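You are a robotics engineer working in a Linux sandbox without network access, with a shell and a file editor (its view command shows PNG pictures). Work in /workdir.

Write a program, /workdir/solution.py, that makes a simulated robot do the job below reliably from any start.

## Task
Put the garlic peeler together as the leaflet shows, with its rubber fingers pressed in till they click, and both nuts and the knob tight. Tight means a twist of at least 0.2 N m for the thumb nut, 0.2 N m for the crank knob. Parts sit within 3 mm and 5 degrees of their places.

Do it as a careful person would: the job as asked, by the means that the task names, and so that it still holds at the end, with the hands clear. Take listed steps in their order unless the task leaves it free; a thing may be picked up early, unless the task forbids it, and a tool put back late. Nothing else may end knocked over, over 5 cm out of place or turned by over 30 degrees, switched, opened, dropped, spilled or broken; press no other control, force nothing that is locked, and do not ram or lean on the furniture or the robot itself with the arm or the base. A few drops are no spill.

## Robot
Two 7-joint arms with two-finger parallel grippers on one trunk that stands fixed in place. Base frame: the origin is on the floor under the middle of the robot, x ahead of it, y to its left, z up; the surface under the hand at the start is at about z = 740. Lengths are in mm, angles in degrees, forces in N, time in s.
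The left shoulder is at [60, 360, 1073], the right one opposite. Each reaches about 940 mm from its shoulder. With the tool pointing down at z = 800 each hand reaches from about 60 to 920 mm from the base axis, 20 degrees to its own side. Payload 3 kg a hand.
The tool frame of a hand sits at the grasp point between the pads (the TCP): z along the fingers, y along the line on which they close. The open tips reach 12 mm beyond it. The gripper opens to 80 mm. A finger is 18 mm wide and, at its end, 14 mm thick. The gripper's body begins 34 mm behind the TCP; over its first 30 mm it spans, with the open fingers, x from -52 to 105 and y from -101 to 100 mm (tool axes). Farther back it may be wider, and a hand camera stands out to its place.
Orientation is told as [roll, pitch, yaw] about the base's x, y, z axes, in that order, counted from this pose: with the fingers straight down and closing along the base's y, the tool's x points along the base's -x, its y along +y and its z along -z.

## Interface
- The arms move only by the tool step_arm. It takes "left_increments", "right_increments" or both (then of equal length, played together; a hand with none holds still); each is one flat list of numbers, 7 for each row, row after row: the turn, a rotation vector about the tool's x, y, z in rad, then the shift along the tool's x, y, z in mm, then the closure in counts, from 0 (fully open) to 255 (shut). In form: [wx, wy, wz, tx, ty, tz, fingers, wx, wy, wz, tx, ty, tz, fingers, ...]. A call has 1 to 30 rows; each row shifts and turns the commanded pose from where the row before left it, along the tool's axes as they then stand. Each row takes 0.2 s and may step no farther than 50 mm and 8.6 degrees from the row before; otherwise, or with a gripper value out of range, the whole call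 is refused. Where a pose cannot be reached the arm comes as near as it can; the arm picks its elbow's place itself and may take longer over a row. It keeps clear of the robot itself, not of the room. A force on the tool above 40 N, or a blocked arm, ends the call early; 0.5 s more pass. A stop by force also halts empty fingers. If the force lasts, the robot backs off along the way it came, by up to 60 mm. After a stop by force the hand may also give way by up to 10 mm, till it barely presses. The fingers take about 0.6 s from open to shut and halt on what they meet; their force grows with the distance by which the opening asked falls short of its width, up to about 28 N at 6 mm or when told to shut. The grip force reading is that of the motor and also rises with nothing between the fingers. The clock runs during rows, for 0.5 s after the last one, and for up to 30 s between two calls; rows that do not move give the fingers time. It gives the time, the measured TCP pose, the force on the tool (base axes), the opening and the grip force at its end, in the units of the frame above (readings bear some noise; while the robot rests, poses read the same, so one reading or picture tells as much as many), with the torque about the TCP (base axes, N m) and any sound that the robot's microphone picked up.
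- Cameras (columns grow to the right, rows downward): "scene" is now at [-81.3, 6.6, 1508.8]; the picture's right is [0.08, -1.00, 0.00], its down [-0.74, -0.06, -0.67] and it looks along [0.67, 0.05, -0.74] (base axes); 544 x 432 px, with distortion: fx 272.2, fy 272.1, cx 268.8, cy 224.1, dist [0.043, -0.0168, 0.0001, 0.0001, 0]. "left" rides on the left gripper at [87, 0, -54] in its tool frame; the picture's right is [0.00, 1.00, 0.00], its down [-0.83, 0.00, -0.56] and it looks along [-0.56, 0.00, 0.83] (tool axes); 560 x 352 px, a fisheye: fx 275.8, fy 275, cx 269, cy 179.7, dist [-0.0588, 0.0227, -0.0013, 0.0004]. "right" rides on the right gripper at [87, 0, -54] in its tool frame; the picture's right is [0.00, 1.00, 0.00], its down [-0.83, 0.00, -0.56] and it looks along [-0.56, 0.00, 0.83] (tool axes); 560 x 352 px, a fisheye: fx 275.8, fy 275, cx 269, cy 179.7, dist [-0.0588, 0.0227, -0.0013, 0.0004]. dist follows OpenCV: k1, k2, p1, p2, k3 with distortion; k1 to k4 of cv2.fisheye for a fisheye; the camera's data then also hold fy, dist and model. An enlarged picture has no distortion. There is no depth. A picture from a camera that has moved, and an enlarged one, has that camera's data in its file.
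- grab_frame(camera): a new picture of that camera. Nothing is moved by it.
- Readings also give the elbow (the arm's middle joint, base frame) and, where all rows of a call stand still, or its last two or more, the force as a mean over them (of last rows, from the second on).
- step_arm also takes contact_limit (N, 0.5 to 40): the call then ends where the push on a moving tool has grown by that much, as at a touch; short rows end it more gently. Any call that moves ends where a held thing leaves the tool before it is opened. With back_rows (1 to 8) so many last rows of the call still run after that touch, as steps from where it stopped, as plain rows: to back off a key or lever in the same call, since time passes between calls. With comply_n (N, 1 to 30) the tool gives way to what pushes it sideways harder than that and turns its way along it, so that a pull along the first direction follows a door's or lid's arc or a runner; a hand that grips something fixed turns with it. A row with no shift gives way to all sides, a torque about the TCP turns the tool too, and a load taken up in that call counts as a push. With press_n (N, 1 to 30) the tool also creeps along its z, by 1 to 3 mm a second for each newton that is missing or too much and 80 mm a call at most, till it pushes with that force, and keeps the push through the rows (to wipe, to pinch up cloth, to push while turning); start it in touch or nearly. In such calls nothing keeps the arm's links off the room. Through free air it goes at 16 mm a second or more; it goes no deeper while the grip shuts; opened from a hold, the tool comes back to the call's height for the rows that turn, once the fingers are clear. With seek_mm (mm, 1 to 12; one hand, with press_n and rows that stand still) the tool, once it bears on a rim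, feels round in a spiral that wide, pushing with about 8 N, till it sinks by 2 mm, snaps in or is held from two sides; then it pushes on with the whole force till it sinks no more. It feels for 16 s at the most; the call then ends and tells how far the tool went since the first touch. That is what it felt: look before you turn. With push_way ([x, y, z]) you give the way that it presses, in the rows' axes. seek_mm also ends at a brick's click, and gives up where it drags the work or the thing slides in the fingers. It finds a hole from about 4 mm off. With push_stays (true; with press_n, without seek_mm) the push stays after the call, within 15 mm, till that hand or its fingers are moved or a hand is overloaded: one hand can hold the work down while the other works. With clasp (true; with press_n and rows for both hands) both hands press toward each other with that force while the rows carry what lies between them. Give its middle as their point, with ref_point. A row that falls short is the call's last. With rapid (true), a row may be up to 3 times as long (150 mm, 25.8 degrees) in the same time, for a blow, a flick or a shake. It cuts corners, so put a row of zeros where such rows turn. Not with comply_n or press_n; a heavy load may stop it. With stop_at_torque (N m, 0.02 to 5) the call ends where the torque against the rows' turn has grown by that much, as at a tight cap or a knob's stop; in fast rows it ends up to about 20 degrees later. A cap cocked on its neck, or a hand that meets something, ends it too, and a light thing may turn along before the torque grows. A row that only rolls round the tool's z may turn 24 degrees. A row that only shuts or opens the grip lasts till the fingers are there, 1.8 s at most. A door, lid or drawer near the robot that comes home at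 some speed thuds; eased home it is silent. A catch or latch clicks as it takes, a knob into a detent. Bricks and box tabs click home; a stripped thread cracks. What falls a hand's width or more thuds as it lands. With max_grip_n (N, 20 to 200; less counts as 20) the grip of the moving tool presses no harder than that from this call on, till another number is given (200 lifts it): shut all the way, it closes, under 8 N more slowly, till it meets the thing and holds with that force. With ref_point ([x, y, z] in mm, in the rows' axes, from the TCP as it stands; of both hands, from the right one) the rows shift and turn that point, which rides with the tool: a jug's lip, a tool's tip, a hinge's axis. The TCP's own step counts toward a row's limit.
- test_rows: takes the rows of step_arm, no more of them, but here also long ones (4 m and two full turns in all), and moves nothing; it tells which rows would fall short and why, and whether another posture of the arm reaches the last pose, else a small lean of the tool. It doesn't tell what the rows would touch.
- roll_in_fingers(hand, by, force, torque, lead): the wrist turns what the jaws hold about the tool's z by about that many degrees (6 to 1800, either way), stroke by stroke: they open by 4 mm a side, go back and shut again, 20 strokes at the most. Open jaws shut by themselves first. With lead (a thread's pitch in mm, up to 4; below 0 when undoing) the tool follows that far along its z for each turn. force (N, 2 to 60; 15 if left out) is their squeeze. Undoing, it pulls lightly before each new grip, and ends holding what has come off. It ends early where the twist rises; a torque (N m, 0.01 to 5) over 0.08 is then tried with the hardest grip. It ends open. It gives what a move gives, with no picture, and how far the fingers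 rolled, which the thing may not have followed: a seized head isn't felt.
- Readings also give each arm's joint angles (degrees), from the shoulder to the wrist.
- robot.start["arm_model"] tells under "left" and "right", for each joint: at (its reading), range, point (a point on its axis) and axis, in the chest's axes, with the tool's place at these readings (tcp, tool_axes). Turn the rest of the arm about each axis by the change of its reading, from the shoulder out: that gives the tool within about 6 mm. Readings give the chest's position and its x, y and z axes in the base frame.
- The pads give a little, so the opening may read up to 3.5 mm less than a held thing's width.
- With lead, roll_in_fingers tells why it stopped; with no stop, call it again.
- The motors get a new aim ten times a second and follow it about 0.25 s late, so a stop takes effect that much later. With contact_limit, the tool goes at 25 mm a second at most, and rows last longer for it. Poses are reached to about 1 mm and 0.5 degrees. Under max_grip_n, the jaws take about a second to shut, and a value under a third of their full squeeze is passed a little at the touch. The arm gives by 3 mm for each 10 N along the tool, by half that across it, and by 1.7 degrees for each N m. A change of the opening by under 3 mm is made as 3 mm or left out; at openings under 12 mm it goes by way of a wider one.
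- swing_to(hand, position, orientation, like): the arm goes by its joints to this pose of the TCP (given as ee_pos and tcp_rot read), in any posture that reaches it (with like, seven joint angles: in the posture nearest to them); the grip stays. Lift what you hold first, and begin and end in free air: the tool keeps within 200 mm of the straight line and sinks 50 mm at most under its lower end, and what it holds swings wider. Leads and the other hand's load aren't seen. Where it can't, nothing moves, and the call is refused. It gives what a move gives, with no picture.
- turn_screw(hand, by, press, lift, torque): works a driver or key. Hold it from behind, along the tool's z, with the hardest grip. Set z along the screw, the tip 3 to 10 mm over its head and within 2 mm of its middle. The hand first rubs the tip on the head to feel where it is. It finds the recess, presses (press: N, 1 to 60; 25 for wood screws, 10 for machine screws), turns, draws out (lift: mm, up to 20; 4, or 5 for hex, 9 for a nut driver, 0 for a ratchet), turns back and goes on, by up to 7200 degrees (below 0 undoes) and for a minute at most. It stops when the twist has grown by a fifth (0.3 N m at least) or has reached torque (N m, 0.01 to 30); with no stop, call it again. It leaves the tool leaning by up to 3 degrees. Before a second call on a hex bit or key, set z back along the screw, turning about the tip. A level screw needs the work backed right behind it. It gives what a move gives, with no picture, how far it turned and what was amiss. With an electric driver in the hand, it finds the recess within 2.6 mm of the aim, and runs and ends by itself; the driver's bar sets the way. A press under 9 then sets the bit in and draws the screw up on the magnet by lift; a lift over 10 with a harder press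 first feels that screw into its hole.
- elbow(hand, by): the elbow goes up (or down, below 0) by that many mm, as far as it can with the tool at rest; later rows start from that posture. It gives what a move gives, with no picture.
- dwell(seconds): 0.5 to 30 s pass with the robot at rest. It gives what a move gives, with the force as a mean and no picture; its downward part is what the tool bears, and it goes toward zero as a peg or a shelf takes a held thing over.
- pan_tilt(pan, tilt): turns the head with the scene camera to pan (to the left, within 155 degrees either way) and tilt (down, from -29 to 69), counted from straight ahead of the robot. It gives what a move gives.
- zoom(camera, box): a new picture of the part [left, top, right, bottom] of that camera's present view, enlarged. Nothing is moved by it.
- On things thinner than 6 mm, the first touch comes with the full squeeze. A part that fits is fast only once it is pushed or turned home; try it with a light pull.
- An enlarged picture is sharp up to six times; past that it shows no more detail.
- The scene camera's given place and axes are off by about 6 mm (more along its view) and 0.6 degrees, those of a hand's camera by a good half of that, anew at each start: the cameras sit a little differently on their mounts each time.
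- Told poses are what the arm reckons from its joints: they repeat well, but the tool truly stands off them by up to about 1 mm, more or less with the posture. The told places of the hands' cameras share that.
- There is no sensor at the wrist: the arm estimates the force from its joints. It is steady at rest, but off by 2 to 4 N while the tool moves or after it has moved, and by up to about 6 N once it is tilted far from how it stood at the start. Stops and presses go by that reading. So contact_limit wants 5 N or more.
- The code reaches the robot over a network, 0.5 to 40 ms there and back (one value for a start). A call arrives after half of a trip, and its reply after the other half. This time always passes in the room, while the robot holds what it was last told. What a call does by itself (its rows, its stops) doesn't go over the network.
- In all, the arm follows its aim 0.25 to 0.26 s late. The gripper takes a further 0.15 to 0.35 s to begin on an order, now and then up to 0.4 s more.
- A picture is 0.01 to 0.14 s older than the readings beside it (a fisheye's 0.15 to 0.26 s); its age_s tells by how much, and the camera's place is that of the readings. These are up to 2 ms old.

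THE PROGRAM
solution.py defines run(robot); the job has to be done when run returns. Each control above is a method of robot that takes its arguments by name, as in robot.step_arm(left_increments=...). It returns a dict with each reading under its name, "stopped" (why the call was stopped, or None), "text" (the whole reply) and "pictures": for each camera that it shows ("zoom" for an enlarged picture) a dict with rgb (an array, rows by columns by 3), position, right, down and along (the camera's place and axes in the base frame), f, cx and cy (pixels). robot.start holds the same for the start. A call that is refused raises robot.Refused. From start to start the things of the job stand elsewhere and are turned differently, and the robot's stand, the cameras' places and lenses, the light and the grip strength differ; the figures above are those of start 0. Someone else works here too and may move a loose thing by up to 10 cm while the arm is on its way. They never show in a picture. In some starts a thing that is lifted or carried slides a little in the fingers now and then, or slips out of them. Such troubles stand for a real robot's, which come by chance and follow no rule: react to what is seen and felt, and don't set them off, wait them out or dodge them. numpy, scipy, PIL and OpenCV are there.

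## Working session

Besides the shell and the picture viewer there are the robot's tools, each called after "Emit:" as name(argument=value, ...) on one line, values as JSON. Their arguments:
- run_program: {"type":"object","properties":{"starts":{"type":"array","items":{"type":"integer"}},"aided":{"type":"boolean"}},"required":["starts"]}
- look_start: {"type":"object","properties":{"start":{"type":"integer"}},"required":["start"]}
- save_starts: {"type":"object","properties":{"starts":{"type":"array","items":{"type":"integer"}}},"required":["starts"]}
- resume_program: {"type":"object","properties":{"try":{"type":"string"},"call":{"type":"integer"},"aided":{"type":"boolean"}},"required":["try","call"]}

Start 0 reads:
t: 0.0
left_ee_pos: [494.1, 195.0, 1037.8]
left_tcp_rot: [0.1, 0.1, -0.1]
left_force: [0.0, 0.0, 0.0]
left_moment: [0.0, 0.0, 0.0]
left_grip_width: 80.1
left_gripper_force: 0.1
left_joint angles: [14.2, -11.9, 6.4, 137.1, 1.6, 54.9, 19.5]
left_elbow: [71.9, 347.1, 1398.9]
right_ee_pos: [613.1, -255.6, 1050.5]
right_tcp_rot: [0.0, 0.0, 0.1]
right_force: [0.0, 0.0, 0.0]
right_moment: [0.0, 0.0, 0.0]
right_grip_width: 80.1
right_gripper_force: 0.1
right_joint angles: [5.9, 3.7, 4.9, 117.1, -0.4, 59.2, 10.9]
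right_elbow: [160.9, -342.1, 1383.1]
chest position: [-0.1, 0.1, 1073.0]
chest axes: [[1.0, 0.0004, 0.0], [-0.0004, 1.0, 0.0], [0.0, 0.0, 1.0]]
head pan, tilt: [4.6, 47.8]
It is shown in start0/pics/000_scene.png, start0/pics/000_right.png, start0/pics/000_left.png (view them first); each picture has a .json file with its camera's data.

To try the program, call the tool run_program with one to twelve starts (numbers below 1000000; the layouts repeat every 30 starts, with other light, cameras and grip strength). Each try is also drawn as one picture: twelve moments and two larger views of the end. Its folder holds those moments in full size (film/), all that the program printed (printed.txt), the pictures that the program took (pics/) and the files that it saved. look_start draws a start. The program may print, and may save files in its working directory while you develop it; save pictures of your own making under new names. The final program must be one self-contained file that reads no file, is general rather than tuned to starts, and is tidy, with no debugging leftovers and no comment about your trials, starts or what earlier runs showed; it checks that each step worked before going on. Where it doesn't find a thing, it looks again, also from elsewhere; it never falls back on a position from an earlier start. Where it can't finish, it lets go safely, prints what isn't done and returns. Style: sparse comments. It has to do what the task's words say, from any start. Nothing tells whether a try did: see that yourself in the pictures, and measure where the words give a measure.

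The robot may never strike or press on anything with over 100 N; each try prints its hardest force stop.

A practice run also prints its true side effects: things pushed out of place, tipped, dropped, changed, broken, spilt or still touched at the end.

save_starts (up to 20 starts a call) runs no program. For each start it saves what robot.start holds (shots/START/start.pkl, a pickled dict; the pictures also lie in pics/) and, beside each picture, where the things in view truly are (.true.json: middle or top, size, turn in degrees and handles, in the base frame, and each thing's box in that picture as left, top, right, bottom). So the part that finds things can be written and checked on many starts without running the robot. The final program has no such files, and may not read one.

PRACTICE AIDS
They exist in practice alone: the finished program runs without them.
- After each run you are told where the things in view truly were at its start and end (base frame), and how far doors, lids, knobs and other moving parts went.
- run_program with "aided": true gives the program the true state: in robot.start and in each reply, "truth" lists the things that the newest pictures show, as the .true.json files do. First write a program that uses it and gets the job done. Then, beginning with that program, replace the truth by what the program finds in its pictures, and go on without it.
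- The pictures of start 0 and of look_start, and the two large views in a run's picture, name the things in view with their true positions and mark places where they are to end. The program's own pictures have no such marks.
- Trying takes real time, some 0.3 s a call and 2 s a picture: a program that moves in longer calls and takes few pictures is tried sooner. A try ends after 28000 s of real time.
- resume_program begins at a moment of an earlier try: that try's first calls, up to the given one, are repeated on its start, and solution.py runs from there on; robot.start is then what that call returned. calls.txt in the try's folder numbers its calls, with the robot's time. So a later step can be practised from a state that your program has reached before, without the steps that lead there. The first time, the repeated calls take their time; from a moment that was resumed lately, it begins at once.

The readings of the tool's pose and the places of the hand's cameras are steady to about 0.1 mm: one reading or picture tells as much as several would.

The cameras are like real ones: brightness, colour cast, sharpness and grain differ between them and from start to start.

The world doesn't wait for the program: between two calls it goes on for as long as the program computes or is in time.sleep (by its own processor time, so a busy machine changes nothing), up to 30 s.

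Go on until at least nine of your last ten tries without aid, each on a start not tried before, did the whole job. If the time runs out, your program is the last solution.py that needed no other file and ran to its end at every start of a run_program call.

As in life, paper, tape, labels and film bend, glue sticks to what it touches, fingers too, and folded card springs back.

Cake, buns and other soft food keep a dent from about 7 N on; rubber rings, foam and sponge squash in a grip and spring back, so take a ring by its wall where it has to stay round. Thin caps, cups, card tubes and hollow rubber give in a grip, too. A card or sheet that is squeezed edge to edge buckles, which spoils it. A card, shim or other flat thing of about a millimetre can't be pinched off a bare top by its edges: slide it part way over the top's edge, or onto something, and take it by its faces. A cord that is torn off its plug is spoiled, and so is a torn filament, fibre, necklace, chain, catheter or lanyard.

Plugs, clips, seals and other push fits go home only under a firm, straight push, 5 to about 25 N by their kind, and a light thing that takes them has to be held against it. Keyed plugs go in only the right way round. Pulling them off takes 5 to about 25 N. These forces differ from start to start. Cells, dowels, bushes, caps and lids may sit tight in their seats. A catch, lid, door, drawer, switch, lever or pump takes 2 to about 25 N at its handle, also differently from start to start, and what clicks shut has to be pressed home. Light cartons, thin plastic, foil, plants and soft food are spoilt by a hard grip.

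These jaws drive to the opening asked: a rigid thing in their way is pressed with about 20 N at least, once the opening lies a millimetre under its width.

```bash
cd /workdir; ls -laR . | head -50; cat start0/pics/*.json
```

```text
.:
total 16
drwxr-xr-x  4 agent agent 4096 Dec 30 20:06 .
drwxr-xr-x 22 root  root  4096 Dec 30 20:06 ..
drwxr-xr-x  2 agent agent 4096 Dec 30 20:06 pics
drwxr-xr-x  3 agent agent 4096 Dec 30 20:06 start0

./pics:
total 8
drwxr-xr-x 2 agent agent 4096 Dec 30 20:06 .
drwxr-xr-x 4 agent agent 4096 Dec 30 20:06 ..

./start0:
total 12
drwxr-xr-x 3 agent agent 4096 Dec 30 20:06 .
drwxr-xr-x 4 agent agent 4096 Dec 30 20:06 ..
drwxr-xr-x 2 agent agent 4096 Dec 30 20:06 pics

./start0/pics:
total 856
drwxr-xr-x 2 agent agent   4096 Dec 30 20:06 .
drwxr-xr-x 3 agent agent   4096 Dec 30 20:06 ..
-rw-r--r-- 1 agent agent    270 Jan  1  1970 000_left.json
-rw-r--r-- 1 agent agent 251146 Jan  1  1970 000_left.png
-rw-r--r-- 1 agent agent    266 Jan  1  1970 000_right.json
-rw-r--r-- 1 agent agent 268709 Jan  1  1970 000_right.png
-rw-r--r-- 1 agent agent    271 Jan  1  1970 000_scene.json
-rw-r--r-- 1 agent agent 330446 Jan  1  1970 000_scene.png
{"position": [407.7, 195.5, 1091.0], "right": [0.0021, 1.0, 0.0019], "down": [0.8269, -0.0028, 0.5623], "along": [0.5624, 0.0004, -0.8269], "f": 275.8, "cx": 269.0, "cy": 179.7, "fy": 275.0, "dist": [-0.0588, 0.0227, -0.0013, 0.0004], "model": "fisheye", "age_s": 0.244}{"position": [527.0, -256.0, 1103.8], "right": [0.0, 1.0, 0.0007], "down": [0.826, -0.0004, 0.5637], "along": [0.5637, 0.0006, -0.826], "f": 275.8, "cx": 269.0, "cy": 179.7, "fy": 275.0, "dist": [-0.0588, 0.0227, -0.0013, 0.0004], "model": "fisheye", "age_s": 0.179}{"position": [-81.3, 6.6, 1508.8], "right": [0.0805, -0.9968, 0.0], "down": [-0.7384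, -0.0597, -0.6717], "along": [0.6695, 0.0541, -0.7408], "f": 272.2, "cx": 268.8, "cy": 224.1, "fy": 272.1, "dist": [0.043, -0.0168, 0.0001, 0.0001, 0], "model": "radial", "age_s": 0.122}
```

View /workdir/start0/pics/000_scene.png

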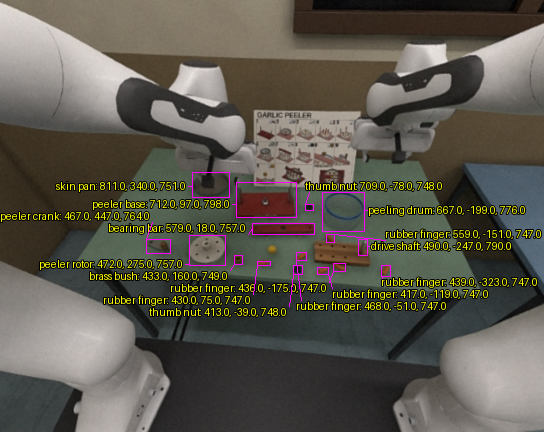

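View /workdir/start0/pics/000_right.png

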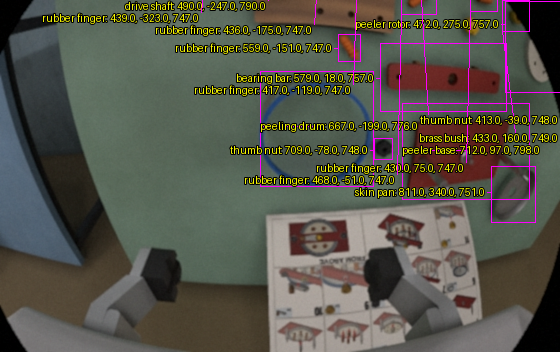

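View /workdir/start0/pics/000_left.png

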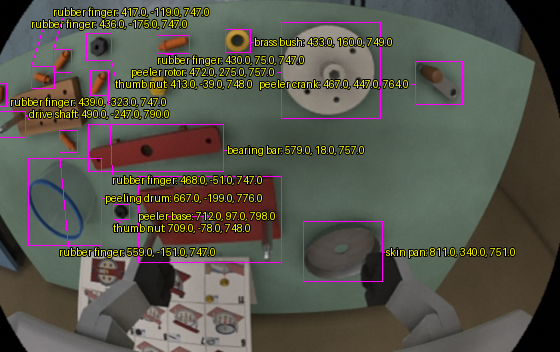

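Emit:
save_starts(starts=[0,1,2,3,4,5,6,7,8,9,10,11,12,13,14,15,16,17,18,19])

```text
shots/0: start.pkl, pics/000_scene.true.json, pics/000_right.true.json, pics/000_left.true.json
shots/1: start.pkl, pics/000_scene.true.json, pics/000_right.true.json, pics/000_left.true.json
shots/2: start.pkl, pics/000_scene.true.json, pics/000_right.true.json, pics/000_left.true.json
shots/3: start.pkl, pics/000_scene.true.json, pics/000_right.true.json, pics/000_left.true.json
shots/4: start.pkl, pics/000_scene.true.json, pics/000_right.true.json, pics/000_left.true.json
shots/5: start.pkl, pics/000_scene.true.json, pics/000_right.true.json, pics/000_left.true.json
shots/6: start.pkl, pics/000_scene.true.json, pics/000_right.true.json, pics/000_left.true.json
shots/7: start.pkl, pics/000_scene.true.json, pics/000_right.true.json, pics/000_left.true.json
shots/8: start.pkl, pics/000_scene.true.json, pics/000_right.true.json, pics/000_left.true.json
shots/9: start.pkl, pics/000_scene.true.json, pics/000_right.true.json, pics/000_left.true.json
shots/10: start.pkl, pics/000_scene.true.json, pics/000_right.true.json, pics/000_left.true.json
shots/11: start.pkl, pics/000_scene.true.json, pics/000_right.true.json, pics/000_left.true.json
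shots/12: start.pkl, pics/000_scene.true.json, pics/000_right.true.json, pics/000_left.true.json
shots/13: start.pkl, pics/000_scene.true.json, pics/000_right.true.json, pics/000_left.true.json
shots/14: start.pkl, pics/000_scene.true.json, pics/000_right.true.json, pics/000_left.true.json
shots/15: start.pkl, pics/000_scene.true.json, pics/000_right.true.json, pics/000_left.true.json
shots/16: start.pkl, pics/000_scene.true.json, pics/000_right.true.json, pics/000_left.true.json
shots/17: start.pkl, pics/000_scene.true.json, pics/000_right.true.json, pics/000_left.true.json
shots/18: start.pkl, pics/000_scene.true.json, pics/000_right.true.json, pics/000_left.true.json
shots/19: start.pkl, pics/000_scene.true.json, pics/000_right.true.json, pics/000_left.true.json
```

```bash
cd /workdir; nproc; free -g; python3 -c "import cv2, scipy, numpy, sys; print(cv2.__version__, scipy.__version__, numpy.__version__, sys.version)"; pip list 2>/dev/null | head -50
cat > solution.py <<'E'
import numpy as np, pickle
from PIL import Image
def run(robot):
    s = robot.start
    print({k:(v if k!='pictures' else list(v)) for k,v in s.items()})
    r = robot.zoom(camera='scene', box=[245,100,365,195])
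    print(r['text'])
    print({k:(v if k!='rgb' else v.shape) for k,v in r['pictures']['zoom'].items()})
    for b in ([250,108,310,155],[300,108,360,155],[250,140,310,190],[300,140,360,190],[140,165,280,275],[270,165,410,285]):
        r = robot.zoom(camera='scene', box=b)
E
```

```text
2
               total        used        free      shared  buff/cache   available
Mem:               3           0           3           0           0           3
Swap:              0           0           0
4.12.0 1.16.1 2.3.5 3.13.15 (main, Aug  5 2026, 12:25:43) [GCC 15.3.0]
```

Emit:
run_program(starts=[0], aided=true)

```text
start 0: the program ran to its end; ended at 0 s after 7 calls; force stops 0; side effects: none; picture: runs/002_start0/film.png
truly, at the start (base frame, mm): peeler base middle [712.0, 97.0, 798.0], turned -83.0 degrees; skin pan middle [811.0, 340.0, 751.0], turned -99.0 degrees; peeler rotor middle [472.0, 275.0, 757.0], turned -104.0 degrees; drive shaft middle [490.0, -247.0, 790.0], turned -90.0 degrees; peeling drum middle [667.0, -199.0, 776.0], turned -91.0 degrees; bearing bar middle [579.0, 18.0, 757.0], turned -83.0 degrees; brass bush middle [433.0, 160.0, 749.0], turned 70.0 degrees; peeler crank middle [467.0, 447.0, 764.0], turned -112.0 degrees; rubber finger middle [439.0, -323.0, 747.0], turned 146.0 degrees; rubber finger middle [436.0, -175.0, 747.0], turned -114.0 degrees; rubber finger middle [417.0, -119.0, 747.0], turned -59.0 degrees; rubber finger middle [430.0, 75.0, 747.0], turned 100.0 degrees; rubber finger middle [468.0, -51.0, 747.0], turned -46.0 degrees; rubber finger middle [559.0, -151.0, 747.0], turned -143.0 degrees; thumb nut middle [413.0, -39.0, 748.0], turned 113.0 degrees; thumb nut middle [709.0, -78.0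, 748.0], turned 127.0 degrees
truly, at the end (base frame, mm): peeler base middle [712.0, 97.0, 798.0], turned -83.0 degrees; skin pan middle [811.0, 340.0, 751.0], turned -99.0 degrees; peeler rotor middle [472.0, 275.0, 757.0], turned -104.0 degrees; drive shaft middle [490.0, -247.0, 790.0], turned -90.0 degrees; peeling drum middle [667.0, -199.0, 776.0], turned -91.0 degrees; bearing bar middle [579.0, 18.0, 757.0], turned -83.0 degrees; brass bush middle [433.0, 160.0, 749.0], turned 70.0 degrees; peeler crank middle [467.0, 447.0, 764.0], turned -112.0 degrees; rubber finger middle [439.0, -323.0, 747.0], turned 146.0 degrees; rubber finger middle [436.0, -175.0, 747.0], turned -114.0 degrees; rubber finger middle [417.0, -119.0, 747.0], turned -59.0 degrees; rubber finger middle [430.0, 75.0, 747.0], turned 100.0 degrees; rubber finger middle [468.0, -51.0, 747.0], turned -46.0 degrees; rubber finger middle [559.0, -151.0, 747.0], turned -143.0 degrees; thumb nut middle [413.0, -39.0, 748.0], turned 113.0 degrees; thumb nut middle [709.0, -78.0, 748.0], turned 127.0 degrees
5.0]}, {'name': 'rubber finger', 'centre': [430.0, 75.0, 747.0], 'size': [15.0, 15.0, 40.0], 'yaw': 100.0, 'tilt': 92, 'foot_top_z': [739.0, 755.0]}, {'name': 'rubber finger', 'centre': [468.0, -51.0, 747.0], 'size': [15.0, 15.0, 40.0], 'yaw': -46.0, 'tilt': 92, 'foot_top_z': [739.0, 755.0]}, {'name': 'rubber finger', 'centre': [559.0, -151.0, 747.0], 'size': [15.0, 15.0, 40.0], 'yaw': -143.0, 'tilt': 92, 'foot_top_z': [739.0, 755.0]}, {'name': 'thumb nut', 'centre': [413.0, -39.0, 748.0], 'size': [28.0, 28.0, 16.0], 'yaw': 113.0, 'tilt': 0, 'foot_top_z': [740.0, 756.0]}, {'name': 'thumb nut', 'centre': [709.0, -78.0, 748.0], 'size': [28.0, 28.0, 16.0], 'yaw': 127.0, 'tilt': 0, 'foot_top_z':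 [740.0, 756.0]}], 'pictures': ['scene', 'right', 'left'], 'arm_model': {'left': {'at': [14.22, -11.94, 6.44, 137.13, 1.58, 54.86, 19.53], 'range': [[-164.0, 164.0], [-99.0, 99.0], [-164.0, 164.0], [6.0, 174.0], [-164.0, 164.0], [-33.0, 179.0], [-209.0, 119.0]], 'point': [[60.0, 360.0, 0.0], [60.0, 360.0, 0.0], [-3.4, 376.1, 309.2], [72.1, 347.4, 326.1], [411.6, 224.1, 171.9], [411.6, 224.1, 171.9], [494.4, 194.7, 64.7]], 'axis': [[0.0, 0.0, -1.0], [0.2457, 0.9693, 0.0], [0.2005, -0.0508, -0.9784], [0.3505, 0.9363, 0.0232], [-0.7694, 0.2737, 0.5771], [0.3356, 0.942, 0.0006], [0.0015, -0.0012, 1.0]], 'slides': [False, False, False, False, False, False, False], 'tcp': [494.2, 194.8, -35.3], 'tool_axes': [[-1.0, 0.0013, 0.0015], [0.0013, 1.0, 0.0012], [-0.0015, 0.0012, -1.0]]}, 'right': {'at': [5.89, 3.67, 4.87, 117.13, -0.37, 59.22, 10.91], 'range': [[-164.0, 164.0], [-99.0, 99.0], [-164.0, 164.0], [6.0, 174.0], [-164.0, 164.0], [-33.0, 179.0], [-209.0, 119.0]], 'point': [[60.0, -360.0, 0.0], [60.0, -360.0, 0.0], [80.1, -357.9, 315.4], [161.0, -342.5, 310.1], [526.4, -272.5, 184.5], [526.4, -272.5, 184.5], [612.9, -255.8, 77.5]], 'axis': [[0.0, 0.0, 1.0], [-0.1026, 0.9947, 0.0], [0.0636, 0.0066, 0.998], [-0.1865, 0.9824, 0.0054], [0.8435, 0.163, -0.5117], [-0.1897, 0.9818, 0.0], [0.0001, 0.0, -1.0]], 'slides': [False, False, False, False, False, False, False], 'tcp': [612.9, -255.8, -22.5], 'tool_axes': [[-1.0, -0.0005, -0.0001], [-0.0005, 1.0, 0.0], [0.0001, 0.0, -1.0]]}}}
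4.55 times; it has an f, cx and cy of its own
{'position': array([ -81.3,    6.7, 1508.8]), 'right': array([ 0.0802, -0.9968,  0.    ]), 'down': array([-0.7384, -0.0594, -0.6717]), 'along': array([ 0.6695,  0.0539, -0.7408]), 'f': 1239.8, 'cx': 108.2, 'cy': 564.0, 'age_s': 0.105, 'rgb': (435, 544, 3)}
```

```bash
cd /workdir; ls -R runs | head -60; cat runs/002_start0/printed.txt | head -c 6000; cat shots/0/pics/000_scene.true.json | head -c 3000
```

```text
runs:
002_start0

runs/002_start0:
calls.txt
film
film.png
pics
printed.txt
solution.py

runs/002_start0/film:
00_0s.png
01_0s.png
02_0s.png
03_0s.png
04_0s.png
05_0s.png
06_0s.png
07_0s.png
08_0s.png
09_0s.png
10_0s.png
11_0s.png

runs/002_start0/pics:
000_left.json
000_left.png
000_right.json
000_right.png
000_scene.json
000_scene.png
001_zoom.json
001_zoom.png
002_zoom.json
002_zoom.png
003_zoom.json
003_zoom.png
004_zoom.json
004_zoom.png
005_zoom.json
005_zoom.png
006_zoom.json
006_zoom.png
007_zoom.json
007_zoom.png
{'stopped': None, 'text': 't: 0.0\nleft_ee_pos: [494.1, 195.0, 1037.8]\nleft_tcp_rot: [0.1, 0.1, -0.1]\nleft_force: [0.0, 0.0, 0.0]\nleft_moment: [0.0, 0.0, 0.0]\nleft_grip_width: 80.1\nleft_gripper_force: 0.1\nleft_joint angles: [14.2, -11.9, 6.4, 137.1, 1.6, 54.9, 19.5]\nleft_elbow: [71.9, 347.1, 1398.9]\nright_ee_pos: [613.1, -255.6, 1050.5]\nright_tcp_rot: [0.0, 0.0, 0.1]\nright_force: [0.0, 0.0, 0.0]\nright_moment: [0.0, 0.0, 0.0]\nright_grip_width: 80.1\nright_gripper_force: 0.1\nright_joint angles: [5.9, 3.7, 4.9, 117.1, -0.4, 59.2, 10.9]\nright_elbow: [160.9, -342.1, 1383.1]\nchest position: [-0.1, 0.1, 1073.0]\nchest axes: [[1.0, 0.0004, 0.0], [-0.0004, 1.0, 0.0], [0.0, 0.0, 1.0]]\nhead pan, tilt: [4.6, 47.8]', 't': 0.0, 'left_ee_pos': [494.1, 195.0, 1037.8], 'left_tcp_rot': [0.1, 0.1, -0.1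], 'left_force': [0.0, 0.0, 0.0], 'left_moment': [0.0, 0.0, 0.0], 'left_grip_width': 80.1, 'left_gripper_force': 0.1, 'left_joint angles': [14.2, -11.9, 6.4, 137.1, 1.6, 54.9, 19.5], 'left_elbow': [71.9, 347.1, 1398.9], 'right_ee_pos': [613.1, -255.6, 1050.5], 'right_tcp_rot': [0.0, 0.0, 0.1], 'right_force': [0.0, 0.0, 0.0], 'right_moment': [0.0, 0.0, 0.0], 'right_grip_width': 80.1, 'right_gripper_force': 0.1, 'right_joint angles': [5.9, 3.7, 4.9, 117.1, -0.4, 59.2, 10.9], 'right_elbow': [160.9, -342.1, 1383.1], 'chest position': [-0.1, 0.1, 1073.0], 'chest axes': [[1.0, 0.0004, 0.0], [-0.0004, 1.0, 0.0], [0.0, 0.0, 1.0]], 'head pan, tilt': [4.6, 47.8], 'truth': [{'name': 'peeler base', 'centre': [712.0, 97.0, 798.0], 'size': [230.0, 130.0, 116.0], 'yaw': -83.0, 'tilt': 0, 'foot_top_z': [740.0, 856.0]}, {'name': 'skin pan', 'centre': [811.0, 340.0, 751.0], 'size': [154.0, 154.0, 22.0], 'yaw': -99.0, 'tilt': 0, 'foot_top_z': [740.0, 762.0]}, {'name': 'peeler rotor', 'centre': [472.0, 275.0, 757.0], 'size': [122.0, 122.0, 35.0], 'yaw': -104.0, 'tilt': 0, 'foot_top_z': [740.0, 775.0]}, {'name': 'drive shaft', 'centre': [490.0, -247.0, 790.0], 'size': [14.0, 14.0, 88.0], 'yaw': -90.0, 'tilt': 0, 'foot_top_z': [746.0, 833.0]}, {'name': 'peeling drum', 'centre': [667.0, -199.0, 776.0], 'size': [137.0, 137.0, 73.0], 'yaw': -91.0, 'tilt': 0, 'foot_top_z': [740.0, 813.0]}, {'name': 'bearing bar', 'centre': [579.0, 18.0, 757.0], 'size': [227.0, 38.0, 10.0], 'yaw': -83.0, 'tilt': 0, 'foot_top_z': [752.0, 762.0]}, {'name': 'brass bush', 'centre': [433.0, 160.0, 749.0], 'size': [28.0, 28.0, 18.0], 'yaw': 70.0, 'tilt': 0, 'foot_top_z': [740.0, 758.0]}, {'name': 'peeler crank', 'centre': [467.0, 447.0, 764.0], 'size': [90.0, 26.0, 48.0], 'yaw': -112.0, 'tilt': 0, 'foot_top_z': [740.0,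 788.0]}, {'name': 'rubber finger', 'centre': [439.0, -323.0, 747.0], 'size': [15.0, 15.0, 40.0], 'yaw': 146.0, 'tilt': 92, 'foot_top_z': [739.0, 755.0]}, {'name': 'rubber finger', 'centre': [436.0, -175.0, 747.0], 'size': [15.0, 15.0, 40.0], 'yaw': -114.0, 'tilt': 92, 'foot_top_z': [739.0, 755.0]}, {'name': 'rubber finger', 'centre': [417.0, -119.0, 747.0], 'size': [15.0, 15.0, 40.0], 'yaw': -59.0, 'tilt': 92, 'foot_top_z': [739.0, 755.0]}, {'name': 'rubber finger', 'centre': [430.0, 75.0, 747.0], 'size': [15.0, 15.0, 40.0], 'yaw': 100.0, 'tilt': 92, 'foot_top_z': [739.0, 755.0]}, {'name': 'rubber finger', 'centre': [468.0, -51.0, 747.0], 'size': [15.0, 15.0, 40.0], 'yaw': -46.0, 'tilt': 92, 'foot_top_z': [739.0, 755.0]}, {'name': 'rubber finger', 'centre': [559.0, -151.0, 747.0], 'size': [15.0, 15.0, 40.0], 'yaw': -143.0, 'tilt': 92, 'foot_top_z': [739.0, 755.0]}, {'name': 'thumb nut', 'centre': [413.0, -39.0, 748.0], 'size': [28.0, 28.0, 16.0], 'yaw': 113.0, 'tilt': 0, 'foot_top_z': [740.0, 756.0]}, {'name': 'thumb nut', 'centre': [709.0, -78.0, 748.0], 'size': [28.0, 28.0, 16.0], 'yaw': 127.0, 'tilt': 0, 'foot_top_z': [740.0, 756.0]}], 'pictures': ['scene', 'right', 'left'], 'arm_model': {'left': {'at': [14.22, -11.94, 6.44, 137.13, 1.58, 54.86, 19.53], 'range': [[-164.0, 164.0], [-99.0, 99.0], [-164.0, 164.0], [6.0, 174.0], [-164.0, 164.0], [-33.0, 179.0], [-209.0, 119.0]], 'point': [[60.0, 360.0, 0.0], [60.0, 360.0, 0.0], [-3.4, 376.1, 309.2], [72.1, 347.4, 326.1], [411.6, 224.1, 171.9], [411.6, 224.1, 171.9], [494.4, 194.7, 64.7]], 'axis': [[0.0, 0.0, -1.0], [0.2457, 0.9693, 0.0], [0.2005, -0.0508, -0.9784], [0.3505, 0.9363, 0.0232], [-0.7694, 0.2737, 0.5771], [0.3356, 0.942, 0.0006], [0.0015, -0.0012, 1.0]], 'slides': [False, False, False, False, False, False, False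], 'tcp': [494.2, 194.8, -35.3], 'tool_axes': [[-1.0, 0.0013, 0.0015], [0.0013, 1.0, 0.0012], [-0.0015, 0.0012, -1.0]]}, 'right': {'at': [5.89, 3.67, 4.87, 117.13, -0.37, 59.22, 10.91], 'range': [[-164.0, 164.0], [-99.0, 99.0], [-164.0, 164.0], [6.0, 174.0], [-164.0, 164.0], [-33.0, 179.0], [-209.0, 119.0]], 'point': [[60.0, -360.0, 0.0], [60.0, -360.0, 0.0], [80.1, -357.9, 315.4], [161.0, -342.5, 310.1], [526.4, -272.5, 184.5], [526.4, -272.5, 184.5], [612.9, -255.8, 77.5]], 'axis': [[0.0, 0.0, 1.0], [-0.1026, 0.9947, 0.0], [0.0636, 0.0066, 0.998], [-0.1865, 0.9824, 0.0054], [0.8435, 0.163, -0.5117], [-0.1897, 0.9818, 0.0], [0.0001, 0.0, -1.0]], 'slides': [False, False, False, False, False, False, False], 'tcp': [612.9, -255.8, -22.5], 'tool_axes': [[-1.0, -0.0005, -0.0001], [-0.0005, 1.0, 0.0], [0.0001, 0.0, -1.0]]}}}
4.55 times; it has an f, cx and cy of its own
{'position': array([ -81.3,    6.7, 1508.8]), 'right': array([ 0.0802, -0.9968,  0.    ]), 'down': array([-0.7384, -0.0594, -0.6717]), 'along': array([ 0.6695,  0.0539, -0.7408]), 'f': 1239.8, 'cx': 108.2, 'cy': 564.0, 'age_s': 0.105, 'rgb': (435, 544, 3)}
{"time_s": 0.0, "things": [{"name": "peeler base", "centre": [712.0, 97.0, 798.0], "size": [230.0, 130.0, 116.0], "yaw": -83.0, "tilt": 0, "foot_top_z": [740.0, 856.0], "box": [236, 182, 296, 217]}, {"name": "skin pan", "centre": [811.0, 340.0, 751.0], "size": [154.0, 154.0, 22.0], "yaw": -99.0, "tilt": 0, "foot_top_z": [740.0, 762.0], "box": [192, 172, 229, 197]}, {"name": "peeler rotor", "centre": [472.0, 275.0, 757.0], "size": [122.0, 122.0, 35.0], "yaw": -104.0, "tilt": 0, "foot_top_z": [740.0, 775.0], "box": [189, 235, 225, 265]}, {"name": "drive shaft", "centre": [490.0, -247.0, 790.0], "size": [14.0, 14.0, 88.0], "yaw": -90.0, "tilt": 0, "foot_top_z":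 [746.0, 833.0], "box": [358, 239, 367, 255]}, {"name": "peeling drum", "centre": [667.0, -199.0, 776.0], "size": [137.0, 137.0, 73.0], "yaw": -91.0, "tilt": 0, "foot_top_z": [740.0, 813.0], "box": [322, 192, 364, 231]}, {"name": "bearing bar", "centre": [579.0, 18.0, 757.0], "size": [227.0, 38.0, 10.0], "yaw": -83.0, "tilt": 0, "foot_top_z": [752.0, 762.0], "box": [252, 223, 314, 234]}, {"name": "brass bush", "centre": [433.0, 160.0, 749.0], "size": [28.0, 28.0, 18.0], "yaw": 70.0, "tilt": 0, "foot_top_z": [740.0, 758.0], "box": [234, 255, 242, 264]}, {"name": "peeler crank", "centre": [467.0, 447.0, 764.0], "size": [90.0, 26.0, 48.0], "yaw": -112.0, "tilt": 0, "foot_top_z": [740.0, 788.0], "box": [146, 239, 170, 253]}, {"name": "rubber finger", "centre": [439.0, -323.0, 747.0], "size": [15.0, 15.0, 40.0], "yaw": 146.0, "tilt": 92, "foot_top_z": [739.0, 755.0], "box": [381, 265, 390, 276]}, {"name": "rubber finger", "centre": [436.0, -175.0, 747.0], "size": [15.0, 15.0, 40.0], "yaw": -114.0, "tilt": 92, "foot_top_z": [739.0, 755.0], "box": [333, 263, 345, 271]}, {"name": "rubber finger", "centre": [417.0, -119.0, 747.0], "size": [15.0, 15.0, 40.0], "yaw": -59.0, "tilt": 92, "foot_top_z": [739.0, 755.0], "box": [317, 267, 328, 274]}, {"name": "rubber finger", "centre": [430.0, 75.0, 747.0], "size": [15.0, 15.0, 40.0], "yaw": 100.0, "tilt": 92, "foot_top_z": [739.0, 755.0], "box": [257, 261, 270, 265]}, {"name": "rubber finger", "centre": [468.0, -51.0, 747.0], "size": [15.0, 15.0, 40.0], "yaw": -46.0, "tilt": 92, "foot_top_z": [739.0, 755.0], "box": [296, 252, 306, 260]}, {"name": "rubber finger", "centre": [559.0, -151.0, 747.0], "size": [15.0, 15.0, 40.0], "yaw": -143.0, "tilt": 92, "foot_top_z": [739.0, 755.0], "box": [326, 234, 334, 242]}, {"name": "thumb nut", "centre":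 [413.0, -39.0, 748.0], "size": [28.0, 28.0, 16.0], "yaw": 113.0, "tilt": 0, "foot_top_z": [740.0, 756.0], "box": [293, 265, 302, 274]}, {"name": "thumb nut", "centre": [709.0, -78.0, 748.0], "size": [28.0, 28.0, 16.0], "yaw": 127.0, "tilt": 0, "foot_top_z": [740.0, 756.0], "box": [305, 204, 313, 210]}]}
```

View /workdir/runs/002_start0/pics/001_zoom.png

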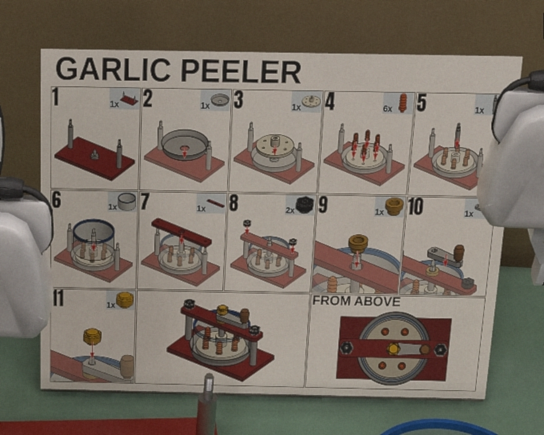

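```bash
cd /workdir; cat > mont.py <<'E'
import sys
from PIL import Image
def mont(out, files, cols=2, scale=1):
    ims=[Image.open(f).convert('RGB') if isinstance(f,str) else Image.fromarray(f) for f in files]
    ims=[i.resize((int(i.width*scale),int(i.height*scale)),Image.LANCZOS) for i in ims]
    w=max(i.width for i in ims); h=max(i.height for i in ims)
    rows=(len(ims)+cols-1)//cols
    M=Image.new('RGB',(w*cols,h*rows))
    for k,i in enumerate(ims): M.paste(i,((k%cols)*w,(k//cols)*h))
    M.save(out)
if __name__=='__main__':
    mont(sys.argv[1], sys.argv[4:], int(sys.argv[2]), float(sys.argv[3]))
E
mkdir -p v; python3 mont.py v/a.png 2 1.5 runs/002_start0/pics/00[2-5]_zoom.png; python3 mont.py v/b.png 2 1.5 runs/002_start0/pics/00[67]_zoom.png
```

```text
(no output)
```

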